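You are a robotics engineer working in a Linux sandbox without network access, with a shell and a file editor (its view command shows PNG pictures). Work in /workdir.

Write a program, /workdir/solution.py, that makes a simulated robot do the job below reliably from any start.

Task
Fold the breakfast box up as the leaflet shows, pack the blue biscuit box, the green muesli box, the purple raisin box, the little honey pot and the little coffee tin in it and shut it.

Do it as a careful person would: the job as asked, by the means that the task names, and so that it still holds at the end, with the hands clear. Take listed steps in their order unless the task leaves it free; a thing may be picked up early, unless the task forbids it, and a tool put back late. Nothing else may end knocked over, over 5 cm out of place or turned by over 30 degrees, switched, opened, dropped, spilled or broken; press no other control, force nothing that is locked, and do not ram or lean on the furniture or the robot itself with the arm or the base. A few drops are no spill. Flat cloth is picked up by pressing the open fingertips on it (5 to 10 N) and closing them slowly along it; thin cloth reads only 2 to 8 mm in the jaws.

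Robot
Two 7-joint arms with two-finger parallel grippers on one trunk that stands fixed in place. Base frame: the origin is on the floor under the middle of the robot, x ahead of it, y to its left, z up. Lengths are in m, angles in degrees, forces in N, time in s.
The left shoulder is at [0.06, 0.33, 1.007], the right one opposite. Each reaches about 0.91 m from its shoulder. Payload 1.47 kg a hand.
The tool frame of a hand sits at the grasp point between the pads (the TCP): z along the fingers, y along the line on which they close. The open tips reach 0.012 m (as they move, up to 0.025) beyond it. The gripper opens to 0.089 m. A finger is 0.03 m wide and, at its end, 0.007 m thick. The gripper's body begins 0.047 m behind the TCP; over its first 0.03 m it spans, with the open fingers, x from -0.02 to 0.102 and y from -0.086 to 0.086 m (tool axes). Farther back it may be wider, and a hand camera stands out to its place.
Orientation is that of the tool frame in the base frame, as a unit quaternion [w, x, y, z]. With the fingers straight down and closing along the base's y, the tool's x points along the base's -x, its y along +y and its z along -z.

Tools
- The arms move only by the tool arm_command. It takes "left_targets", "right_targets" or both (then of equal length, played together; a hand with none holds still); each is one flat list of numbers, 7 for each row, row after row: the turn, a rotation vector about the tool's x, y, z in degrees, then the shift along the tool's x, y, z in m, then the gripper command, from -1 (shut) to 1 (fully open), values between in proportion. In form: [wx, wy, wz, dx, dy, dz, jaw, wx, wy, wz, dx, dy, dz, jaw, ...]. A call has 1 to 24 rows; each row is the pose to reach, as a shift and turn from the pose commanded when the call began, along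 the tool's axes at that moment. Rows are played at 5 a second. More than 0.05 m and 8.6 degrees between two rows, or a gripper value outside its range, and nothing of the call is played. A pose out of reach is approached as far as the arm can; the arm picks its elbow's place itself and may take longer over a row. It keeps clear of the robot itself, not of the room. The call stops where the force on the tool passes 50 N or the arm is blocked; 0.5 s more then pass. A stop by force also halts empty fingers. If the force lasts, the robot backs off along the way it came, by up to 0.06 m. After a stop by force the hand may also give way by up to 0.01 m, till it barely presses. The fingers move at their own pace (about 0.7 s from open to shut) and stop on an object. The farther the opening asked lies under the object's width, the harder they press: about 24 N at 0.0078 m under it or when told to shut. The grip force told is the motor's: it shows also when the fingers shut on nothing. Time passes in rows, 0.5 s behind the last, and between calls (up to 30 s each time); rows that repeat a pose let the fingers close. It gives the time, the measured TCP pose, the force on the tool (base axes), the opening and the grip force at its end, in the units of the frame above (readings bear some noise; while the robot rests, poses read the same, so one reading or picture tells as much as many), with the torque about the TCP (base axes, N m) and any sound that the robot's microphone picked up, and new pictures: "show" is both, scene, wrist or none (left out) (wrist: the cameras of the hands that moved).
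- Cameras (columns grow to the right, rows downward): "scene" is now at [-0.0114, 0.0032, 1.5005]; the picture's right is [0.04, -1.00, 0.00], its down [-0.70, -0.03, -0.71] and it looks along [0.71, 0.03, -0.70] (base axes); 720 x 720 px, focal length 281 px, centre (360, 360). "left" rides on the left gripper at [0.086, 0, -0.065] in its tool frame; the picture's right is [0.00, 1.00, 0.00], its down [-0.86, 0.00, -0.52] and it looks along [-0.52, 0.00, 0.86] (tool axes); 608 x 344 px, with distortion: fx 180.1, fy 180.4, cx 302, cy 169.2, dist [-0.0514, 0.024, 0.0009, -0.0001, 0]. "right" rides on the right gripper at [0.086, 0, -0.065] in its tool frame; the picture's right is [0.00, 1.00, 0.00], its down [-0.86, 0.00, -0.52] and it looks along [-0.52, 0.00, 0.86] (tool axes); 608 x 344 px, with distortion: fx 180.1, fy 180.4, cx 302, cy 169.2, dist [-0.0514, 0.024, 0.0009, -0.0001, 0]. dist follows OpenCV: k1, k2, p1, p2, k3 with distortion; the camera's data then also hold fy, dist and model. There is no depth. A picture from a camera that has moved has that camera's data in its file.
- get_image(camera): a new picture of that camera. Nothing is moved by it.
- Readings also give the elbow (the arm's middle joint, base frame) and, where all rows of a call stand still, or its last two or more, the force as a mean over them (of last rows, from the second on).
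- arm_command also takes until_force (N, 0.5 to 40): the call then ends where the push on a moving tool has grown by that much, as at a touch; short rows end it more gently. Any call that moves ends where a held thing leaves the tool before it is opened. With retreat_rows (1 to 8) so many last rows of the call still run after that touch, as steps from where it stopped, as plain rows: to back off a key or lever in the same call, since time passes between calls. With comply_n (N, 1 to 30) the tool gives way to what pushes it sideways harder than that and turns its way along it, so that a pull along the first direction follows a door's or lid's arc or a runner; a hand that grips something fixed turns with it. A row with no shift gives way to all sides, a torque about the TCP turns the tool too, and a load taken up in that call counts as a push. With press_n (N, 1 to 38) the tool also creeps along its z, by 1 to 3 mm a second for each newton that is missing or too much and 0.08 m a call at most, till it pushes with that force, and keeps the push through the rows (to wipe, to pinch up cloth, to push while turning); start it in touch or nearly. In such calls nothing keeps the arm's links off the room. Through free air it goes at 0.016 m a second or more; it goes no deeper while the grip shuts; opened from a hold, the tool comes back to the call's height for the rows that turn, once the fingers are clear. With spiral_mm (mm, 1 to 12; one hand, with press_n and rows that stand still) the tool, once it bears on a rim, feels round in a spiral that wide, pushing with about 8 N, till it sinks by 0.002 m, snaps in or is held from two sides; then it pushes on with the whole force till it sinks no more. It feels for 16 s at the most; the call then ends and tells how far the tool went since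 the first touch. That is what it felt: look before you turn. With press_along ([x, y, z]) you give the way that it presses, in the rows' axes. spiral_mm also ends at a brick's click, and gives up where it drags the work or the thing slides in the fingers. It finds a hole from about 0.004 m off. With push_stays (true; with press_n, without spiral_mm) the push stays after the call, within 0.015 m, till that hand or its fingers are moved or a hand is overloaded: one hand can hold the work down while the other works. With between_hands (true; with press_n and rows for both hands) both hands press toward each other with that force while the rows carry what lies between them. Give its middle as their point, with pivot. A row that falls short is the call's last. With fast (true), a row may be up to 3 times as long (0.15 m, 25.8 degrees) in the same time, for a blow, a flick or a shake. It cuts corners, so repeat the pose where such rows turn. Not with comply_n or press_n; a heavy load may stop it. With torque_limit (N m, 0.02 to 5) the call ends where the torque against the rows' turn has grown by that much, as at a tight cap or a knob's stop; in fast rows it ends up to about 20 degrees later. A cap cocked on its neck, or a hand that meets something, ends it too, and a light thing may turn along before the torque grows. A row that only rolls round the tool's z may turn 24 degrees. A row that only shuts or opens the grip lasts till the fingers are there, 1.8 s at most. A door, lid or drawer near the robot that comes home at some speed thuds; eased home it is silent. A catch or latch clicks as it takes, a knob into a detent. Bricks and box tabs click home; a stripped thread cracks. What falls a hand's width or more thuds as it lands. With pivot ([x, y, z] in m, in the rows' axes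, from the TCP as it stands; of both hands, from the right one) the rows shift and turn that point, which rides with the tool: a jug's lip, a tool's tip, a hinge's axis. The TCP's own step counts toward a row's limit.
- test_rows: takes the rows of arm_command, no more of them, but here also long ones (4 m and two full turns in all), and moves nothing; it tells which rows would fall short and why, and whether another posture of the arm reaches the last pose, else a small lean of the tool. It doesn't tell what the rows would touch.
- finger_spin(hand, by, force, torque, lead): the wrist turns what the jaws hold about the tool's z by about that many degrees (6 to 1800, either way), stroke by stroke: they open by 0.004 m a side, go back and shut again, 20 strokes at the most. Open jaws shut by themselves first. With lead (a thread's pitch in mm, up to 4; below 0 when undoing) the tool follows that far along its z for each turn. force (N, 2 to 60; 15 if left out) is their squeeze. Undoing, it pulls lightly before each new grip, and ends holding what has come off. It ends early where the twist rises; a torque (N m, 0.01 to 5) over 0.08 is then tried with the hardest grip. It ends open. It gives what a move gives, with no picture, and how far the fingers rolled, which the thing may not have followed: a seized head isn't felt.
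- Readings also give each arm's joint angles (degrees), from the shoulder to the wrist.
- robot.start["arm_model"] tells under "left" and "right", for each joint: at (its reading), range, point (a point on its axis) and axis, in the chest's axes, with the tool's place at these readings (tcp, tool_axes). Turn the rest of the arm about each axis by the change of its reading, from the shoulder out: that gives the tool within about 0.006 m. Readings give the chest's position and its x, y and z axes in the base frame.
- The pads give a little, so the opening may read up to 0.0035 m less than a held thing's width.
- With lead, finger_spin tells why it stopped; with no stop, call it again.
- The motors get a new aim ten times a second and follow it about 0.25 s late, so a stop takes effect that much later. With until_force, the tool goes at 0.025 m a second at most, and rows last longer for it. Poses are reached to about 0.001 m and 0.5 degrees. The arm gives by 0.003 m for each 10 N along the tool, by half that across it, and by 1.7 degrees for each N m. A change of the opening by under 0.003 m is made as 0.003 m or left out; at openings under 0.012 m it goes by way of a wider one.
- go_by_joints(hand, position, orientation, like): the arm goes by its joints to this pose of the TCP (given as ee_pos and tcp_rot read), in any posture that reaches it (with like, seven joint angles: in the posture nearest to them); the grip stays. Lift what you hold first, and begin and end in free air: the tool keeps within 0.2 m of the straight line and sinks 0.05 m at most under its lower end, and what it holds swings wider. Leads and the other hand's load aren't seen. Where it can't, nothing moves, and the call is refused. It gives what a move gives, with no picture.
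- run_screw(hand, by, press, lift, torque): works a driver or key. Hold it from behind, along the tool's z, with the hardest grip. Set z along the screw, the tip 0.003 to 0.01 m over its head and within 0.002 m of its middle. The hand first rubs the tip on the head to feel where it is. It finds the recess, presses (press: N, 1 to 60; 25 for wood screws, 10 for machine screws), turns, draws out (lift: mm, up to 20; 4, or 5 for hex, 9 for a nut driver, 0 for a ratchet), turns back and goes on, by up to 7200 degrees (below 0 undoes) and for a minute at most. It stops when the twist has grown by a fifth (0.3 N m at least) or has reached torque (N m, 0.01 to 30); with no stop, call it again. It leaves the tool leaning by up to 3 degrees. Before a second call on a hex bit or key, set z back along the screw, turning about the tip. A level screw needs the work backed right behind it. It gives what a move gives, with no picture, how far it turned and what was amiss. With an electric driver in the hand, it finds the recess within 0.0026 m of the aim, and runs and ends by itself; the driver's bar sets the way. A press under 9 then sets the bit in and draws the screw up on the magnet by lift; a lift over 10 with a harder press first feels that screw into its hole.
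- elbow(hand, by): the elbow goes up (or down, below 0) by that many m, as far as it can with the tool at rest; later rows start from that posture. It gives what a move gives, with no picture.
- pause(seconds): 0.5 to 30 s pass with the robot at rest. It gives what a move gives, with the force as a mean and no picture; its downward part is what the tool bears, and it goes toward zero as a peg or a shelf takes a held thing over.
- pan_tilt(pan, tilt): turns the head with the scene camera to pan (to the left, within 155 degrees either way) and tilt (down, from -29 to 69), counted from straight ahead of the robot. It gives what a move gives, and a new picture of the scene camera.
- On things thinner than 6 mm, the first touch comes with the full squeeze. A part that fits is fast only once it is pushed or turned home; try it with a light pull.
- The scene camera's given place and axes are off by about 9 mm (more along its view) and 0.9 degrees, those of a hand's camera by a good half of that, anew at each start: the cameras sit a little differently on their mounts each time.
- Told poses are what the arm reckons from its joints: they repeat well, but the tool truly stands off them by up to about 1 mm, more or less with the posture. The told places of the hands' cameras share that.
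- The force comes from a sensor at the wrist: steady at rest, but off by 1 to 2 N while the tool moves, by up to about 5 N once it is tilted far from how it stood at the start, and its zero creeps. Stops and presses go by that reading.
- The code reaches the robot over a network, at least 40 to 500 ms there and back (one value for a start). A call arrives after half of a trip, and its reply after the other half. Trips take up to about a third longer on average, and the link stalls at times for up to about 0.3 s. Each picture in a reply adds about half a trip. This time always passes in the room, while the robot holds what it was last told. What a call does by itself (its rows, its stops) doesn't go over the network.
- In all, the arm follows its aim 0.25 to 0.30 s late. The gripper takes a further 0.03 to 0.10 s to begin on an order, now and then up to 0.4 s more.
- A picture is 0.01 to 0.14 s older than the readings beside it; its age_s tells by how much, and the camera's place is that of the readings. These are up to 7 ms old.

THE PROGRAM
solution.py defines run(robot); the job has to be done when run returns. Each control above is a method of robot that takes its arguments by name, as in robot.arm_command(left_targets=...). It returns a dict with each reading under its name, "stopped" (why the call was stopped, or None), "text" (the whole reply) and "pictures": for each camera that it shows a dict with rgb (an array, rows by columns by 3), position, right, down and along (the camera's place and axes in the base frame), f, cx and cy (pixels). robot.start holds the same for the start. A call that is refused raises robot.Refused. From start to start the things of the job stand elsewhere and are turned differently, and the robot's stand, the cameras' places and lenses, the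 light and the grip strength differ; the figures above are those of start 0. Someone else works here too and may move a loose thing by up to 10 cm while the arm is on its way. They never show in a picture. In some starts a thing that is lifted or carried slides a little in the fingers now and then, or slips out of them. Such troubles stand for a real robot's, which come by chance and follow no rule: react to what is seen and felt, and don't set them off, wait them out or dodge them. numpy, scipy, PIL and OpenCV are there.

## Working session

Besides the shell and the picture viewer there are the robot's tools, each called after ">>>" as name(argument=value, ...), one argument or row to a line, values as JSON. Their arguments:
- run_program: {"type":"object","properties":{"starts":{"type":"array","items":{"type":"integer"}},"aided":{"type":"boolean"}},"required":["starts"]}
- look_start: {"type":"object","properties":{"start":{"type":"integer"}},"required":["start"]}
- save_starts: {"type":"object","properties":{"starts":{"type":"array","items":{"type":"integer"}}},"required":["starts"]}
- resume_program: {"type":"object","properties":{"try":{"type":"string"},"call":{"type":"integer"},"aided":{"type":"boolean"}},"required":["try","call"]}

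Start 0 reads:
clock: 0.0
left_ee_pos: [0.4775, 0.6334, 0.9921]
left_tcp_rot: [0.0, 0.0, 1.0, 0.0]
left_contact_force: [0.0, 0.0, 0.0]
left_ft_torque: [0.0, 0.0, 0.0]
left_grip_width: 0.0888
left_grip_force: 0.3
left_joint angles: [4.4, 10.8, -43.9, 103.0, 8.0, 69.4, 138.2]
left_elbow: [0.1548, 0.359, 1.2879]
right_ee_pos: [0.3802, -0.2642, 1.0829]
right_tcp_rot: [0.001, 0.001, 1.0, 0.0]
right_contact_force: [0.0, 0.0, 0.0]
right_ft_torque: [0.0, 0.0, 0.0]
right_grip_width: 0.0888
right_grip_force: 0.1
right_joint angles: [73.8, -44.5, -40.6, 123.6, -27.2, 92.7, -138.9]
right_elbow: [0.0441, -0.509, 1.244]
chest position: [0.0, -0.0001, 1.0069]
chest axes: [[1.0, 0.0, 0.0], [0.0, 1.0, 0.0], [0.0, 0.0, 1.0]]
head pan, tilt: [2.0, 44.7]
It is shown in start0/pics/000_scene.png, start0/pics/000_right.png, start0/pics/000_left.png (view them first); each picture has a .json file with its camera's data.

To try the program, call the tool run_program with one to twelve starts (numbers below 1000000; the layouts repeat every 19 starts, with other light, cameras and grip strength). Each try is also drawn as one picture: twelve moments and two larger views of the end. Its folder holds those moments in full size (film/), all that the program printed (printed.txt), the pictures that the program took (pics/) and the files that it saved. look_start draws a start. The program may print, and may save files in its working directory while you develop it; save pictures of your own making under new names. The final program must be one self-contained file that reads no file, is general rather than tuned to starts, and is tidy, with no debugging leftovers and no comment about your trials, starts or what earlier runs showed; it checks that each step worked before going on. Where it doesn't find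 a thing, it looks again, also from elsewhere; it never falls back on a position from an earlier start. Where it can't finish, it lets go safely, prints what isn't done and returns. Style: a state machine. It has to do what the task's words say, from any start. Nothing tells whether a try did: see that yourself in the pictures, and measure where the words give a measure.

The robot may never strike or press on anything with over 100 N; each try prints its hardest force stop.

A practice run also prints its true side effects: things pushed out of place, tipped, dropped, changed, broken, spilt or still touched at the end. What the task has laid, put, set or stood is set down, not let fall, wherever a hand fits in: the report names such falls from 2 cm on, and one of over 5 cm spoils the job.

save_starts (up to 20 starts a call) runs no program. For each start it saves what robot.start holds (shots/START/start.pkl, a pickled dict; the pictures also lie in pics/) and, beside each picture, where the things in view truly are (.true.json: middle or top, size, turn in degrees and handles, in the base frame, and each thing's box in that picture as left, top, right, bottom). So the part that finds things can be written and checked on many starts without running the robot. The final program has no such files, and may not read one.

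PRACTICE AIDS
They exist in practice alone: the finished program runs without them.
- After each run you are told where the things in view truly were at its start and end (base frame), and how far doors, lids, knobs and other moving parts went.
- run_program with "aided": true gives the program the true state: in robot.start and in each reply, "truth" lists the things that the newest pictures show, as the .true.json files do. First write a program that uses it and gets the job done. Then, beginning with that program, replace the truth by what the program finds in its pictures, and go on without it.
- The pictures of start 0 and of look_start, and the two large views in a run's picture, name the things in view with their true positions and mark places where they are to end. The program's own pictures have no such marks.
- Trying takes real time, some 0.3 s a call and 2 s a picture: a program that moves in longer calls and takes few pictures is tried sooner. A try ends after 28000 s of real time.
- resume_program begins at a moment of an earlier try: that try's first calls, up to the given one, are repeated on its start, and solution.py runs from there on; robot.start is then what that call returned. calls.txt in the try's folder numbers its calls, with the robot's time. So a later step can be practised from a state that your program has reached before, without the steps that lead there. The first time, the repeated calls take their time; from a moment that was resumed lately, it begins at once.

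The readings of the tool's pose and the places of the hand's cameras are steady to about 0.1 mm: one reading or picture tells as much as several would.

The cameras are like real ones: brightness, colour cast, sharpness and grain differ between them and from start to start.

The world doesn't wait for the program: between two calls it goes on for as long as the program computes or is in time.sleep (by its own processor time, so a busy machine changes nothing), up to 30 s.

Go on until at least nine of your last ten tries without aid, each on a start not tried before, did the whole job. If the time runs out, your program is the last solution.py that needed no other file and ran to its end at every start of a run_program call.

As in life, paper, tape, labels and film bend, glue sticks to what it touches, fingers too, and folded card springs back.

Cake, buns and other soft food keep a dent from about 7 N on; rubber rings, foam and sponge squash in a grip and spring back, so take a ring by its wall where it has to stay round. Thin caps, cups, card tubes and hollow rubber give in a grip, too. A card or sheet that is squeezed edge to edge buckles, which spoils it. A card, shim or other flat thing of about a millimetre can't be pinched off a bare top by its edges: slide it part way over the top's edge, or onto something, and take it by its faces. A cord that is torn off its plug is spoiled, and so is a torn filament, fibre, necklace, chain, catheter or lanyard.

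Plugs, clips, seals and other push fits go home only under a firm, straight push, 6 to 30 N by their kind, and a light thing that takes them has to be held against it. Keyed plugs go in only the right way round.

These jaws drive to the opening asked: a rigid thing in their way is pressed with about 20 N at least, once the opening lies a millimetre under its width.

```bash
cd /workdir; ls -laR . | head -50; cat start0/pics/*.json; nproc; free -g; python3 -c "import cv2, scipy, numpy, sys; print(cv2.__version__, scipy.__version__, numpy.__version__, sys.version)"; pip list 2>/dev/null
```

```text
.:
total 16
drwxr-xr-x  4 agent agent 4096 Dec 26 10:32 .
drwxr-xr-x 22 root  root  4096 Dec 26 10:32 ..
drwxr-xr-x  2 agent agent 4096 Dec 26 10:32 pics
drwxr-xr-x  3 agent agent 4096 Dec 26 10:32 start0

./pics:
total 8
drwxr-xr-x 2 agent agent 4096 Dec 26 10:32 .
drwxr-xr-x 4 agent agent 4096 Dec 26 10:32 ..

./start0:
total 12
drwxr-xr-x 3 agent agent 4096 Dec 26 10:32 .
drwxr-xr-x 4 agent agent 4096 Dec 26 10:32 ..
drwxr-xr-x 2 agent agent 4096 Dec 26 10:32 pics

./start0/pics:
total 1076
drwxr-xr-x 2 agent agent   4096 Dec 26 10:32 .
drwxr-xr-x 3 agent agent   4096 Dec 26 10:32 ..
-rw-r--r-- 1 agent agent    272 Jan  1  1970 000_left.json
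-rw-r--r-- 1 agent agent 279285 Jan  1  1970 000_left.png
-rw-r--r-- 1 agent agent    274 Jan  1  1970 000_right.json
-rw-r--r-- 1 agent agent 244449 Jan  1  1970 000_right.png
-rw-r--r-- 1 agent agent    198 Jan  1  1970 000_scene.json
-rw-r--r-- 1 agent agent 551206 Jan  1  1970 000_scene.png
{"position": [0.392, 0.6327, 1.0566], "right": [-0.0006, 1.0, 0.0003], "down": [0.8565, 0.0004, 0.5162], "along": [0.5162, 0.0006, -0.8565], "f": 180.1, "cx": 302.0, "cy": 169.2, "fy": 180.4, "dist": [-0.0514, 0.024, 0.0009, -0.0001, 0], "model": "radial", "age_s": 0.047}{"position": [0.2939, -0.263, 1.1481], "right": [0.0014, 1.0, 0.0002], "down": [0.8557, -0.0013, 0.5176], "along": [0.5176, -0.0005, -0.8557], "f": 180.1, "cx": 302.0, "cy": 169.2, "fy": 180.4, "dist": [-0.0514, 0.024, 0.0009, -0.0001, 0], "model": "radial", "age_s": 0.022}{"position": [-0.0114, 0.0032, 1.5005], "right": [0.0355, -0.9994, 0.0], "down": [-0.7034, -0.025, -0.7104], "along": [0.7099, 0.0253, -0.7038], "f": 280.7, "cx": 360.0, "cy": 360.0, "age_s": 0.033}2
               total        used        free      shared  buff/cache   available
Mem:               3           0           3           0           0           3
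Swap:              0           0           0
4.12.0 1.16.1 2.3.5 3.13.15 (main, Aug  5 2026, 12:25:43) [GCC 15.3.0]
```

View /workdir/start0/pics/000_scene.png

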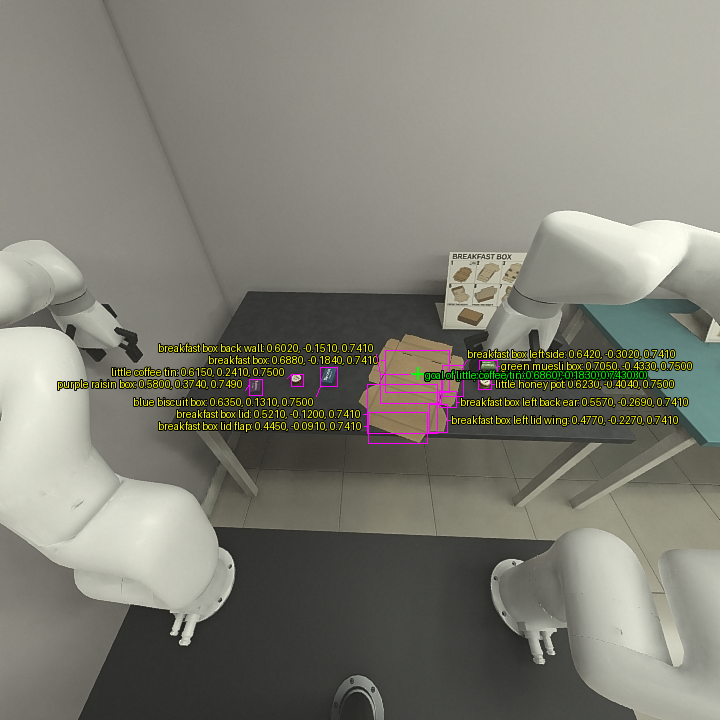

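View /workdir/start0/pics/000_right.png

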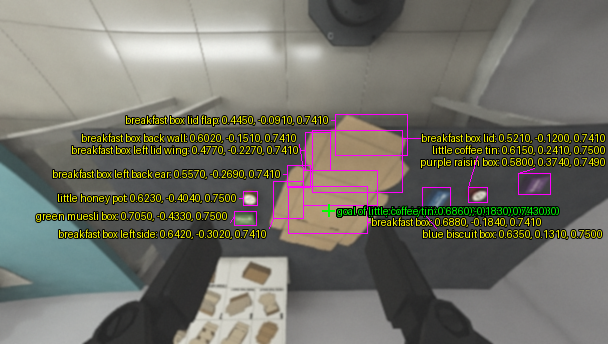

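View /workdir/start0/pics/000_left.png

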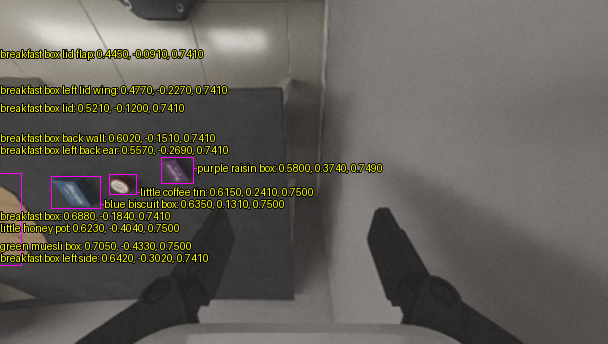

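>>> save_starts(
  starts=[0,1,2,3,4,5,6,7,8,9,10,11,12,13,14,15,16,17,18],
)

```text
shots/0: start.pkl, pics/000_scene.true.json, pics/000_right.true.json, pics/000_left.true.json
shots/1: start.pkl, pics/000_scene.true.json, pics/000_right.true.json, pics/000_left.true.json
shots/2: start.pkl, pics/000_scene.true.json, pics/000_right.true.json, pics/000_left.true.json
shots/3: start.pkl, pics/000_scene.true.json, pics/000_right.true.json, pics/000_left.true.json
shots/4: start.pkl, pics/000_scene.true.json, pics/000_right.true.json, pics/000_left.true.json
shots/5: start.pkl, pics/000_scene.true.json, pics/000_right.true.json, pics/000_left.true.json
shots/6: start.pkl, pics/000_scene.true.json, pics/000_right.true.json, pics/000_left.true.json
shots/7: start.pkl, pics/000_scene.true.json, pics/000_right.true.json, pics/000_left.true.json
shots/8: start.pkl, pics/000_scene.true.json, pics/000_right.true.json, pics/000_left.true.json
shots/9: start.pkl, pics/000_scene.true.json, pics/000_right.true.json, pics/000_left.true.json
shots/10: start.pkl, pics/000_scene.true.json, pics/000_right.true.json, pics/000_left.true.json
shots/11: start.pkl, pics/000_scene.true.json, pics/000_right.true.json, pics/000_left.true.json
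shots/12: start.pkl, pics/000_scene.true.json, pics/000_right.true.json, pics/000_left.true.json
shots/13: start.pkl, pics/000_scene.true.json, pics/000_right.true.json, pics/000_left.true.json
shots/14: start.pkl, pics/000_scene.true.json, pics/000_right.true.json, pics/000_left.true.json
shots/15: start.pkl, pics/000_scene.true.json, pics/000_right.true.json, pics/000_left.true.json
shots/16: start.pkl, pics/000_scene.true.json, pics/000_right.true.json, pics/000_left.true.json
shots/17: start.pkl, pics/000_scene.true.json, pics/000_right.true.json, pics/000_left.true.json
shots/18: start.pkl, pics/000_scene.true.json, pics/000_right.true.json, pics/000_left.true.json
```

```bash
cd /workdir; ls -R shots/0; cat shots/0/pics/000_scene.true.json; echo; python3 -c "
import pickle
d=pickle.load(open('shots/0/start.pkl','rb'))
for k,v in d.items():
    if k=='pictures':
        for c,p in v.items(): print(c,{a:(b if a!='rgb' else b.shape) for a,b in p.items()})
    else: print(k,v)
"
```

```text
shots/0:
pics
start.pkl

shots/0/pics:
000_left.json
000_left.png
000_left.true.json
000_right.json
000_right.png
000_right.true.json
000_scene.json
000_scene.png
000_scene.true.json
{"time_s": 0.0, "things": [{"name": "breakfast box", "centre": [0.688, -0.184, 0.741], "size": [0.203, 0.133, 0.003], "yaw": 69.0, "tilt": 0, "foot_top_z": [0.74, 0.743], "box": [385, 350, 449, 392]}, {"name": "blue biscuit box", "centre": [0.635, 0.131, 0.75], "size": [0.07, 0.04, 0.02], "yaw": -9.0, "tilt": 0, "foot_top_z": [0.74, 0.76], "box": [320, 367, 337, 386]}, {"name": "breakfast box inside", "top": [0.686, -0.183, 0.743], "size": [0.176, 0.096], "yaw": 69.0}, {"name": "green muesli box", "centre": [0.705, -0.433, 0.75], "size": [0.06, 0.04, 0.02], "yaw": 91.0, "tilt": 0, "foot_top_z": [0.74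, 0.76], "box": [479, 360, 497, 372]}, {"name": "purple raisin box", "centre": [0.58, 0.374, 0.749], "size": [0.05, 0.035, 0.018], "yaw": -167.0, "tilt": 0, "foot_top_z": [0.74, 0.758], "box": [249, 379, 262, 395]}, {"name": "little honey pot", "centre": [0.623, -0.404, 0.75], "size": [0.036, 0.036, 0.02], "yaw": 122.0, "tilt": 0, "foot_top_z": [0.74, 0.76], "box": [478, 377, 491, 389]}, {"name": "little coffee tin", "centre": [0.615, 0.241, 0.75], "size": [0.038, 0.038, 0.02], "yaw": -127.0, "tilt": 0, "foot_top_z": [0.74, 0.76], "box": [291, 374, 303, 386]}, {"name": "breakfast box left lid wing", "centre": [0.477, -0.227, 0.741], "handles": [[0.461, -0.237, 0.741]], "moves": "turns", "axis": [-0.93, 0.36, 0.0], "pivot": [0.487, -0.21, 0.741], "now": 0.0, "shut_open": [90.0, 0.0], "box": [429, 404, 447, 432]}, {"name": "breakfast box left back ear", "centre": [0.557, -0.269, 0.741], "handles": [[0.541, -0.252, 0.741]], "moves": "turns", "axis": [0.36, 0.93, 0.0], "pivot": [0.583, -0.28, 0.741], "now": 0.0, "shut_open": [90.0, 0.0], "box": [439, 391, 456, 407]}, {"name": "breakfast box lid flap", "centre": [0.445, -0.091, 0.741], "handles": [[0.432, -0.086, 0.741]], "moves": "turns", "axis": [0.36, 0.93, 0.0], "pivot": [0.464, -0.098, 0.741], "now": 0.0, "shut_open": [90.0, 0.0], "box": [368, 412, 427, 443]}, {"name": "breakfast box lid", "centre": [0.521, -0.12, 0.741], "moves": "turns", "axis": [0.36, 0.93, 0.0], "pivot": [0.579, -0.142, 0.741], "now": -0.0, "shut_open": [90.0, 0.0], "box": [367, 384, 437, 433]}, {"name": "breakfast box back wall", "centre": [0.602, -0.151, 0.741], "moves": "turns", "axis": [0.36, 0.93, 0.0], "pivot": [0.626, -0.16, 0.741], "now": -0.0, "shut_open": [90.0, 0.0], "box": [380, 374, 441, 403]}, {"name": "breakfast box left side", "centre":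 [0.642, -0.302, 0.741], "moves": "turns", "axis": [-0.93, 0.36, 0.0], "pivot": [0.651, -0.279, 0.741], "now": 0.0, "shut_open": [90.0, 0.0], "box": [442, 365, 463, 396]}]}
stopped None
text clock: 0.0
left_ee_pos: [0.4775, 0.6334, 0.9921]
left_tcp_rot: [0.0, 0.0, 1.0, 0.0]
left_contact_force: [0.0, 0.0, 0.0]
left_ft_torque: [0.0, 0.0, 0.0]
left_grip_width: 0.0888
left_grip_force: 0.3
left_joint angles: [4.4, 10.8, -43.9, 103.0, 8.0, 69.4, 138.2]
left_elbow: [0.1548, 0.359, 1.2879]
right_ee_pos: [0.3802, -0.2642, 1.0829]
right_tcp_rot: [0.001, 0.001, 1.0, 0.0]
right_contact_force: [0.0, 0.0, 0.0]
right_ft_torque: [0.0, 0.0, 0.0]
right_grip_width: 0.0888
right_grip_force: 0.1
right_joint angles: [73.8, -44.5, -40.6, 123.6, -27.2, 92.7, -138.9]
right_elbow: [0.0441, -0.509, 1.244]
chest position: [0.0, -0.0001, 1.0069]
chest axes: [[1.0, 0.0, 0.0], [0.0, 1.0, 0.0], [0.0, 0.0, 1.0]]
head pan, tilt: [2.0, 44.7]
clock 0.0
left_ee_pos [0.4775, 0.6334, 0.9921]
left_tcp_rot [0.0, 0.0, 1.0, 0.0]
left_contact_force [0.0, 0.0, 0.0]
left_ft_torque [0.0, 0.0, 0.0]
left_grip_width 0.0888
left_grip_force 0.3
left_joint angles [4.4, 10.8, -43.9, 103.0, 8.0, 69.4, 138.2]
left_elbow [0.1548, 0.359, 1.2879]
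right_ee_pos [0.3802, -0.2642, 1.0829]
right_tcp_rot [0.001, 0.001, 1.0, 0.0]
right_contact_force [0.0, 0.0, 0.0]
right_ft_torque [0.0, 0.0, 0.0]
right_grip_width 0.0888
right_grip_force 0.1
right_joint angles [73.8, -44.5, -40.6, 123.6, -27.2, 92.7, -138.9]
right_elbow [0.0441, -0.509, 1.244]
chest position [0.0, -0.0001, 1.0069]
chest axes [[1.0, 0.0, 0.0], [0.0, 1.0, 0.0], [0.0, 0.0, 1.0]]
head pan, tilt [2.0, 44.7]
scene {'position': array([-0.0114,  0.0032,  1.5005]), 'right': array([ 0.0355, -0.9994,  0.    ]), 'down': array([-0.7034, -0.025 , -0.7104]), 'along': array([ 0.7099,  0.0253, -0.7038]), 'f': 280.7, 'cx': 360.0, 'cy': 360.0, 'age_s': 0.033, 'rgb': (720, 720, 3)}
right {'position': array([ 0.2939, -0.263 ,  1.1481]), 'right': array([1.4e-03, 1.0e+00, 2.0e-04]), 'down': array([ 0.8557, -0.0013,  0.5176]), 'along': array([ 5.176e-01, -5.000e-04, -8.557e-01]), 'f': 180.1, 'cx': 302.0, 'cy': 169.2, 'fy': 180.4, 'dist': array([-0.0514,  0.024 ,  0.0009, -0.0001,  0.    ]), 'model': 'radial', 'age_s': 0.022, 'rgb': (344, 608, 3)}
left {'position': array([0.392 , 0.6327, 1.0566]), 'right': array([-6.e-04,  1.e+00,  3.e-04]), 'down': array([8.565e-01, 4.000e-04, 5.162e-01]), 'along': array([ 5.162e-01,  6.000e-04, -8.565e-01]), 'f': 180.1, 'cx': 302.0, 'cy': 169.2, 'fy': 180.4, 'dist': array([-0.0514,  0.024 ,  0.0009, -0.0001,  0.    ]), 'model': 'radial', 'age_s': 0.047, 'rgb': (344, 608, 3)}
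arm_model {'left': {'at': [4.45, 10.79, -43.9, 103.02, 7.97, 69.35, 138.23], 'range': [[-175.0, 175.0], [-116.0, 118.0], [-175.0, 175.0], [-3.0, 181.0], [-175.0, 175.0], [-95.0, 178.0], [-175.0, 175.0]], 'point': [[0.06, 0.33, 0.0], [0.06, 0.33, 0.0], [0.1147, 0.3257, 0.2878], [0.1546, 0.3592, 0.2807], [0.4209, 0.5827, 0.2317], [0.4209, 0.5827, 0.2317], [0.4776, 0.6333, 0.1347]], 'axis': [[0.0, 0.0, -1.0], [0.0776, 0.997, 0.0], [-0.1867, 0.0145, -0.9823], [-0.6232, 0.7712, 0.1299], [-0.6979, -0.6233, 0.3527], [-0.6661, 0.7458, 0.0001], [0.0002, 0.0, 1.0]], 'slides': [False, False, False, False, False, False, False], 'tcp': [0.4776, 0.6333, -0.0151], 'tool_axes': [[-1.0, 0.0, 0.0002], [0.0, 1.0, 0.0], [-0.0002, 0.0, -1.0]]}, 'right': {'at': [73.83, -44.51, -40.56, 123.58, -27.21, 92.75, -138.92], 'range': [[-175.0, 175.0], [-116.0, 118.0], [-175.0, 175.0], [-3.0, 181.0], [-175.0, 175.0], [-95.0, 178.0], [-175.0, 175.0]], 'point': [[0.06, -0.33, 0.0], [0.06, -0.33, 0.0], [0.0028, -0.5273, 0.209], [0.0435, -0.5094, 0.2369], [0.3224, -0.314, 0.3226], [0.3224, -0.314, 0.3226], [0.3799, -0.2642, 0.2257]], 'axis': [[0.0, 0.0, 1.0], [-0.9604, 0.2785, 0.0], [-0.1952, -0.6732, 0.7132], [-0.6005, 0.657, 0.4558], [0.754, 0.655, 0.0492], [-0.6558, 0.7549, -0.001], [0.0016, 0.0001, -1.0]], 'slides': [False, False, False, False, False, False, False], 'tcp': [0.3802, -0.2642, 0.0759], 'tool_axes': [[-1.0, 0.0018, -0.0016], [0.0018, 1.0, 0.0001], [0.0016, 0.0001, -1.0]]}}
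```

View /workdir/shots/0/pics/000_scene.png

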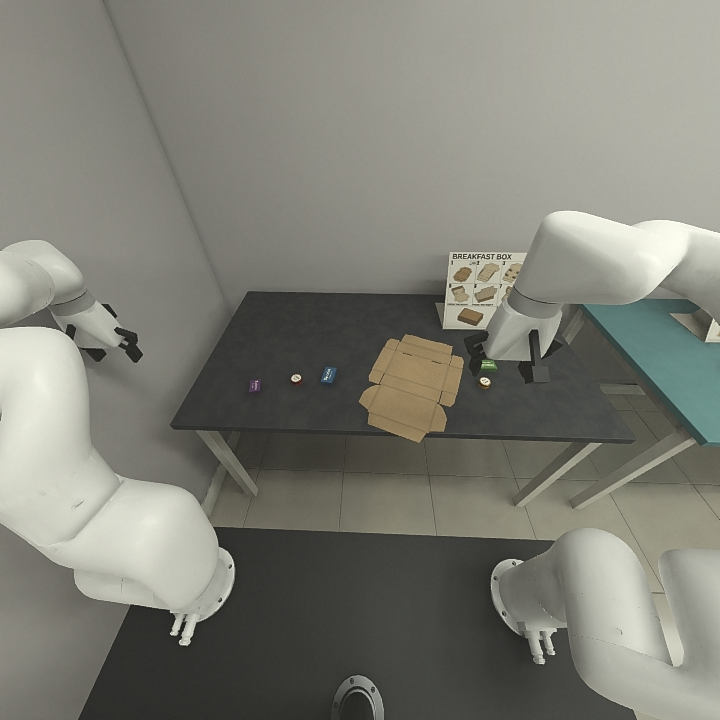

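```bash
cd /workdir; mkdir -p dev v; cat > dev/mont.py <<'E'
import pickle, cv2, numpy as np, json
ims=[]
for s in range(19):
    d=pickle.load(open(f'shots/{s}/start.pkl','rb'))
    im=d['scene']['rgb'][200:500,130:650].copy()
    cv2.putText(im,str(s),(5,20),0,0.7,(255,0,0),2)
    ims.append(im)
    t=json.load(open(f'shots/{s}/pics/000_scene.true.json'))
    print(s, d['head pan, tilt'], np.round(d['scene']['position'],3), d['left_ee_pos'], d['right_ee_pos'], d['chest position'])
    for th in t['things']:
        if 'size' in th and 'centre' in th: print('    ',th['name'],th['centre'],th['size'],th['yaw'])
    print('    ',[th['name'][14:] for th in t['things'] if 'moves' in th])
ims.append(np.zeros_like(ims[0]))
for k in range(2):
    sub=ims[k*10:k*10+10]+[np.zeros_like(ims[0])]*2
    cv2.imwrite(f'v/mont{k}.png',np.vstack([np.hstack(sub[i*3:i*3+3]) for i in range(4)])[:,:,::-1])
E
python3 dev/mont.py
```

```text
Traceback (most recent call last):
  File "/workdir/dev/mont.py", line 5, in <module>
    im=d['scene']['rgb'][200:500,130:650].copy()
       ~^^^^^^^^^
KeyError: 'scene'
```

View /workdir/v/mont0.png

```text
The path /workdir/v/mont0.png does not exist. Please provide a valid path.
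```

View /workdir/v/mont1.png

```text
The path /workdir/v/mont1.png does not exist. Please provide a valid path.
```

```bash
cd /workdir; sed -i "s/d\['scene'\]/d['pictures']['scene']/g" dev/mont.py; python3 dev/mont.py
```

```text
0 [2.0, 44.7] [-0.011  0.003  1.5  ] [0.4775, 0.6334, 0.9921] [0.3802, -0.2642, 1.0829] [0.0, -0.0001, 1.0069]
     breakfast box [0.688, -0.184, 0.741] [0.203, 0.133, 0.003] 69.0
     blue biscuit box [0.635, 0.131, 0.75] [0.07, 0.04, 0.02] -9.0
     green muesli box [0.705, -0.433, 0.75] [0.06, 0.04, 0.02] 91.0
     purple raisin box [0.58, 0.374, 0.749] [0.05, 0.035, 0.018] -167.0
     little honey pot [0.623, -0.404, 0.75] [0.036, 0.036, 0.02] 122.0
     little coffee tin [0.615, 0.241, 0.75] [0.038, 0.038, 0.02] -127.0
     ['left lid wing', 'left back ear', 'lid flap', 'lid', 'back wall', 'left side']
1 [-9.0, 51.5] [-0.02  -0.013  1.49 ] [0.4485, 0.1154, 1.0309] [0.4105, -0.2129, 1.0308] [-0.0, 0.0001, 1.007]
     breakfast box [0.54, -0.076, 0.741] [0.203, 0.133, 0.003] -108.0
     blue biscuit box [0.628, 0.173, 0.75] [0.07, 0.04, 0.02] -70.0
     green muesli box [0.472, -0.298, 0.75] [0.06, 0.04, 0.02] -179.0
     purple raisin box [0.702, 0.077, 0.749] [0.05, 0.035, 0.018] -178.0
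     little honey pot [0.464, -0.46, 0.75] [0.036, 0.036, 0.02] -60.0
     little coffee tin [0.521, 0.215, 0.75] [0.038, 0.038, 0.02] -81.0
     ['right front ear', 'left front ear', 'right side', 'left side', 'inner wall', 'wall top', 'front wall', 'right back ear', 'left back ear']
2 [0.5, 48.6] [-1.500e-02  1.000e-03  1.494e+00] [0.3169, 0.6374, 1.0723] [0.4405, -0.1411, 1.0284] [0.0, 0.0001, 1.007]
     breakfast box [0.577, 0.0, 0.741] [0.203, 0.133, 0.003] -63.0
     blue biscuit box [0.582, 0.315, 0.75] [0.07, 0.04, 0.02] -3.0
     green muesli box [0.678, -0.27, 0.75] [0.06, 0.04, 0.02] 75.0
     purple raisin box [0.727, 0.345, 0.749] [0.05, 0.035, 0.018] -114.0
     little honey pot [0.819, -0.132, 0.75] [0.036, 0.036, 0.02] -147.0
     little coffee tin [0.843, 0.34, 0.75] [0.038, 0.038, 0.02] 98.0
     ['inner wall', 'wall top', 'right front ear', 'front wall', 'right side', 'left front ear', 'left side', 'right back ear', 'back wall']
3 [5.7, 42.0] [-0.009  0.009  1.505] [0.3643, 0.2851, 1.0816] [0.4444, -0.1289, 1.0258] [0.0, -0.0002, 1.0071]
     breakfast box [0.554, 0.089, 0.741] [0.203, 0.133, 0.003] -115.0
     blue biscuit box [0.617, 0.302, 0.75] [0.07, 0.04, 0.02] -68.0
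     green muesli box [0.687, -0.219, 0.75] [0.06, 0.04, 0.02] -80.0
     purple raisin box [0.782, 0.273, 0.749] [0.05, 0.035, 0.018] 20.0
     little honey pot [0.609, -0.217, 0.75] [0.036, 0.036, 0.02] 60.0
     little coffee tin [0.471, 0.416, 0.75] [0.038, 0.038, 0.02] -53.0
     ['right side', 'right front ear', 'right back ear', 'right lid wing', 'inner wall', 'left front ear', 'wall top', 'front wall', 'back wall']
4 [-12.3, 47.8] [-0.016 -0.019  1.496] [0.3836, 0.0819, 1.0717] [0.3683, -0.2805, 1.0816] [0.0, -0.0, 1.007]
     breakfast box [0.588, -0.153, 0.741] [0.203, 0.133, 0.003] -101.0
     blue biscuit box [0.489, 0.08, 0.75] [0.07, 0.04, 0.02] -44.0
     green muesli box [0.471, -0.388, 0.75] [0.06, 0.04, 0.02] -11.0
     purple raisin box [0.575, 0.2, 0.749] [0.05, 0.035, 0.018] -111.0
     little honey pot [0.694, -0.378, 0.75] [0.036, 0.036, 0.02] 11.0
     little coffee tin [0.649, 0.052, 0.75] [0.038, 0.038, 0.02] 71.0
     ['right front ear', 'left front ear', 'inner wall', 'wall top', 'front wall', 'right side', 'left side', 'right back ear']
5 [1.3, 56.8] [-0.025  0.002  1.483] [0.4478, 0.118, 1.0285] [0.4947, -0.2632, 0.9984] [-0.0002, 0.0002, 1.007]
     breakfast box [0.504, -0.097, 0.741] [0.203, 0.133, 0.003] -108.0
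     blue biscuit box [0.515, 0.135, 0.75] [0.07, 0.04, 0.02] 100.0
     green muesli box [0.599, -0.341, 0.75] [0.06, 0.04, 0.02] -179.0
     purple raisin box [0.605, 0.107, 0.749] [0.05, 0.035, 0.018] 17.0
     little honey pot [0.508, -0.329, 0.75] [0.036, 0.036, 0.02] 51.0
     little coffee tin [0.773, 0.02, 0.75] [0.038, 0.038, 0.02] 73.0
     ['right side', 'right back ear', 'right front ear', 'left front ear', 'right lid wing', 'back wall', 'left side', 'front wall', 'lid']
6 [-2.7, 42.1] [-0.009 -0.004  1.505] [0.4376, 0.1509, 1.0545] [0.3772, -0.2687, 1.0729] [0.0001, 0.0002, 1.0068]
     breakfast box [0.58, -0.097, 0.741] [0.203, 0.133, 0.003] -84.0
     blue biscuit box [0.592, 0.131, 0.75] [0.07, 0.04, 0.02] -69.0
     green muesli box [0.593, -0.397, 0.75] [0.06, 0.04, 0.02] 18.0
     purple raisin box [0.689, 0.126, 0.749] [0.05, 0.035, 0.018] -171.0
     little honey pot [0.67, -0.388, 0.75] [0.036, 0.036, 0.02] 150.0
     little coffee tin [0.788, 0.119, 0.75] [0.038, 0.038, 0.02] 87.0
     ['left front ear', 'right front ear', 'left side', 'inner wall', 'wall top', 'front wall', 'left back ear', 'right side']
7 [1.2, 44.0] [-0.011  0.002  1.502] [0.301, 0.6498, 1.0637] [0.4469, -0.1209, 1.0283] [-0.0001, -0.0001, 1.0071]
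     breakfast box [0.59, 0.08, 0.741] [0.203, 0.133, 0.003] -86.0
     blue biscuit box [0.678, 0.437, 0.75] [0.07, 0.04, 0.02] 5.0
     green muesli box [0.602, -0.195, 0.75] [0.06, 0.04, 0.02] 162.0
     purple raisin box [0.699, 0.347, 0.749] [0.05, 0.035, 0.018] -15.0
     little honey pot [0.511, -0.354, 0.75] [0.036, 0.036, 0.02] 139.0
     little coffee tin [0.463, 0.362, 0.75] [0.038, 0.038, 0.02] 91.0
     box leaflet [0.801, -0.265, 0.873] [0.42, 0.193, 0.265] -85.0
     ['right front ear', 'right side', 'inner wall', 'wall top', 'front wall', 'right back ear', 'back wall', 'left front ear']
8 [1.5, 51.6] [-0.019  0.002  1.49 ] [0.4803, 0.2334, 0.9763] [0.4439, -0.1303, 0.9888] [-0.0, -0.0001, 1.0069]
     breakfast box [0.571, -0.028, 0.741] [0.203, 0.133, 0.003] -63.0
     blue biscuit box [0.518, 0.386, 0.75] [0.07, 0.04, 0.02] -123.0
     green muesli box [0.585, -0.259, 0.75] [0.06, 0.04, 0.02] 7.0
     purple raisin box [0.668, 0.274, 0.749] [0.05, 0.035, 0.018] 178.0
     little honey pot [0.595, -0.393, 0.75] [0.036, 0.036, 0.02] 48.0
     little coffee tin [0.471, 0.196, 0.75] [0.038, 0.038, 0.02] -46.0
     ['inner wall', 'wall top', 'front wall', 'right front ear', 'left side', 'left back ear', 'left front ear', 'right side', 'left lid wing']
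9 [-5.7, 50.5] [-0.018 -0.008  1.492] [0.5941, 0.2288, 0.9863] [0.4167, -0.2012, 1.0182] [-0.0, -0.0, 1.007]
     breakfast box [0.5, -0.082, 0.741] [0.203, 0.133, 0.003] -84.0
     blue biscuit box [0.702, 0.236, 0.75] [0.07, 0.04, 0.02] 6.0
     green muesli box [0.622, -0.304, 0.75] [0.06, 0.04, 0.02] -153.0
     purple raisin box [0.582, 0.238, 0.749] [0.05, 0.035, 0.018] 155.0
     little honey pot [0.535, -0.399, 0.75] [0.036, 0.036, 0.02] 70.0
     little coffee tin [0.778, 0.092, 0.75] [0.038, 0.038, 0.02] -45.0
     ['right front ear', 'right side', 'front wall', 'wall top', 'left back ear', 'inner wall', 'left lid wing', 'left side', 'right back ear']
10 [-8.3, 37.6] [-0.006 -0.014  1.512] [0.4709, 0.2526, 0.978] [0.5651, -0.2599, 1.0008] [0.0001, -0.0, 1.0072]
     breakfast box [0.601, -0.032, 0.741] [0.203, 0.133, 0.003] -82.0
     blue biscuit box [0.603, 0.197, 0.75] [0.07, 0.04, 0.02] 65.0
     green muesli box [0.589, -0.287, 0.75] [0.06, 0.04, 0.02] 80.0
     purple raisin box [0.811, 0.197, 0.749] [0.05, 0.035, 0.018] -107.0
     little honey pot [0.716, -0.296, 0.75] [0.036, 0.036, 0.02] -3.0
     little coffee tin [0.605, 0.285, 0.75] [0.038, 0.038, 0.02] -61.0
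     ['right front ear', 'right side', 'left front ear', 'left side', 'right back ear', 'front wall', 'wall top', 'left back ear', 'inner wall']
11 [1.3, 51.6] [-0.019  0.002  1.49 ] [0.3394, 0.6167, 1.0576] [0.4542, -0.6633, 0.9948] [0.0001, -0.0, 1.0071]
     breakfast box [0.586, 0.031, 0.741] [0.203, 0.133, 0.003] -98.0
     blue biscuit box [0.504, 0.311, 0.75] [0.07, 0.04, 0.02] 95.0
     green muesli box [0.773, -0.315, 0.75] [0.06, 0.04, 0.02] 84.0
     purple raisin box [0.711, 0.213, 0.749] [0.05, 0.035, 0.018] 43.0
     little honey pot [0.785, -0.402, 0.75] [0.036, 0.036, 0.02] -39.0
     little coffee tin [0.635, 0.349, 0.75] [0.038, 0.038, 0.02] -98.0
     []
12 [-7.3, 47.8] [-0.015 -0.011  1.496] [0.376, 0.108, 1.0801] [0.4006, -0.2321, 1.0499] [0.0, -0.0001, 1.007]
     breakfast box [0.563, -0.067, 0.741] [0.203, 0.133, 0.003] -105.0
     blue biscuit box [0.465, 0.262, 0.75] [0.07, 0.04, 0.02] -152.0
     green muesli box [0.786, -0.328, 0.75] [0.06, 0.04, 0.02] -38.0
     purple raisin box [0.497, 0.175, 0.749] [0.05, 0.035, 0.018] -71.0
     little honey pot [0.627, -0.491, 0.75] [0.036, 0.036, 0.02] -101.0
     little coffee tin [0.606, 0.177, 0.75] [0.038, 0.038, 0.02] 144.0
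     ['right front ear', 'right side', 'left front ear', 'inner wall', 'wall top', 'front wall', 'right back ear', 'left side', 'back wall']
13 [-4.1, 53.4] [-0.021 -0.006  1.487] [0.4567, 0.0756, 1.0091] [0.4685, -0.2991, 1.0369] [0.0001, -0.0001, 1.007]
     breakfast box [0.633, -0.192, 0.741] [0.203, 0.133, 0.003] 2.0
     blue biscuit box [0.546, 0.18, 0.75] [0.07, 0.04, 0.02] -77.0
     green muesli box [0.762, -0.481, 0.75] [0.06, 0.04, 0.02] 56.0
     purple raisin box [0.676, 0.22, 0.749] [0.05, 0.035, 0.018] 17.0
     little honey pot [0.552, -0.433, 0.75] [0.036, 0.036, 0.02] -21.0
     little coffee tin [0.565, 0.356, 0.75] [0.038, 0.038, 0.02] 105.0
     ['left lid wing', 'left front ear', 'left side', 'lid flap', 'left back ear', 'lid', 'front wall', 'wall top', 'inner wall']
14 [4.4, 59.2] [-0.028  0.006  1.48 ] [0.3281, 0.6277, 1.0244] [0.4291, -0.1747, 1.0086] [0.0002, 0.0002, 1.007]
     breakfast box [0.552, -0.001, 0.741] [0.203, 0.133, 0.003] -119.0
     blue biscuit box [0.481, 0.444, 0.75] [0.07, 0.04, 0.02] 45.0
     green muesli box [0.61, -0.371, 0.75] [0.06, 0.04, 0.02] 8.0
     purple raisin box [0.66, 0.207, 0.749] [0.05, 0.035, 0.018] 97.0
     little honey pot [0.576, -0.233, 0.75] [0.036, 0.036, 0.02] 44.0
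     little coffee tin [0.674, 0.373, 0.75] [0.038, 0.038, 0.02] 117.0
     ['right side', 'right front ear', 'right back ear', 'front wall', 'right lid wing', 'wall top', 'back wall', 'inner wall', 'lid']
15 [-13.4, 54.0] [-0.024 -0.019  1.486] [0.4497, 0.11, 1.0161] [0.3777, -0.2674, 1.0668] [0.0001, -0.0, 1.0069]
     breakfast box [0.531, -0.179, 0.741] [0.203, 0.133, 0.003] -106.0
     blue biscuit box [0.613, 0.145, 0.75] [0.07, 0.04, 0.02] -113.0
     green muesli box [0.671, -0.461, 0.75] [0.06, 0.04, 0.02] -156.0
     purple raisin box [0.442, 0.134, 0.749] [0.05, 0.035, 0.018] -132.0
     little honey pot [0.499, -0.415, 0.75] [0.036, 0.036, 0.02] 127.0
     little coffee tin [0.635, 0.034, 0.75] [0.038, 0.038, 0.02] -65.0
     ['left front ear', 'right front ear', 'left side', 'right side', 'wall top', 'inner wall', 'front wall', 'right back ear', 'left back ear']
16 [2.5, 52.2] [-0.019  0.004  1.489] [0.487, 0.32, 0.9769] [0.379, -0.1002, 1.069] [0.0, -0.0, 1.007]
     breakfast box [0.553, 0.071, 0.741] [0.203, 0.133, 0.003] -106.0
     blue biscuit box [0.521, 0.355, 0.75] [0.07, 0.04, 0.02] 18.0
     green muesli box [0.723, -0.302, 0.75] [0.06, 0.04, 0.02] 89.0
     purple raisin box [0.641, 0.411, 0.749] [0.05, 0.035, 0.018] 34.0
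     little honey pot [0.534, -0.218, 0.75] [0.036, 0.036, 0.02] 148.0
     little coffee tin [0.723, 0.251, 0.75] [0.038, 0.038, 0.02] 178.0
     ['left front ear', 'left side', 'wall top', 'inner wall', 'front wall', 'left back ear', 'right front ear', 'right side', 'back wall']
17 [14.7, 54.2] [-0.024  0.02   1.486] [0.4721, 0.2499, 1.0192] [0.4437, -0.1313, 0.9849] [-0.0001, 0.0002, 1.0067]
     breakfast box [0.591, -0.033, 0.741] [0.203, 0.133, 0.003] -114.0
     blue biscuit box [0.449, 0.244, 0.75] [0.07, 0.04, 0.02] 31.0
     green muesli box [0.381, -0.17, 0.75] [0.06, 0.04, 0.02] 170.0
     purple raisin box [0.694, 0.329, 0.749] [0.05, 0.035, 0.018] 101.0
     little honey pot [0.46, -0.189, 0.75] [0.036, 0.036, 0.02] 82.0
     little coffee tin [0.536, 0.198, 0.75] [0.038, 0.038, 0.02] 71.0
     ['right front ear', 'right side', 'front wall', 'wall top', 'inner wall', 'right back ear', 'left front ear', 'back wall', 'left side']
18 [-17.9, 56.6] [-0.028 -0.024  1.483] [0.4628, -0.0016, 1.0325] [0.2581, -0.6784, 1.0827] [-0.0001, 0.0, 1.0069]
     breakfast box [0.6, -0.204, 0.741] [0.203, 0.133, 0.003] 153.0
     blue biscuit box [0.629, 0.071, 0.75] [0.07, 0.04, 0.02] 133.0
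     green muesli box [0.719, -0.528, 0.75] [0.06, 0.04, 0.02] 98.0
     purple raisin box [0.718, 0.039, 0.749] [0.05, 0.035, 0.018] 41.0
     little honey pot [0.411, -0.489, 0.75] [0.036, 0.036, 0.02] -41.0
     little coffee tin [0.423, 0.042, 0.75] [0.038, 0.038, 0.02] 68.0
     ['right front ear', 'right side', 'wall top', 'front wall', 'inner wall', 'right back ear', 'back wall', 'right lid wing', 'left front ear']
```

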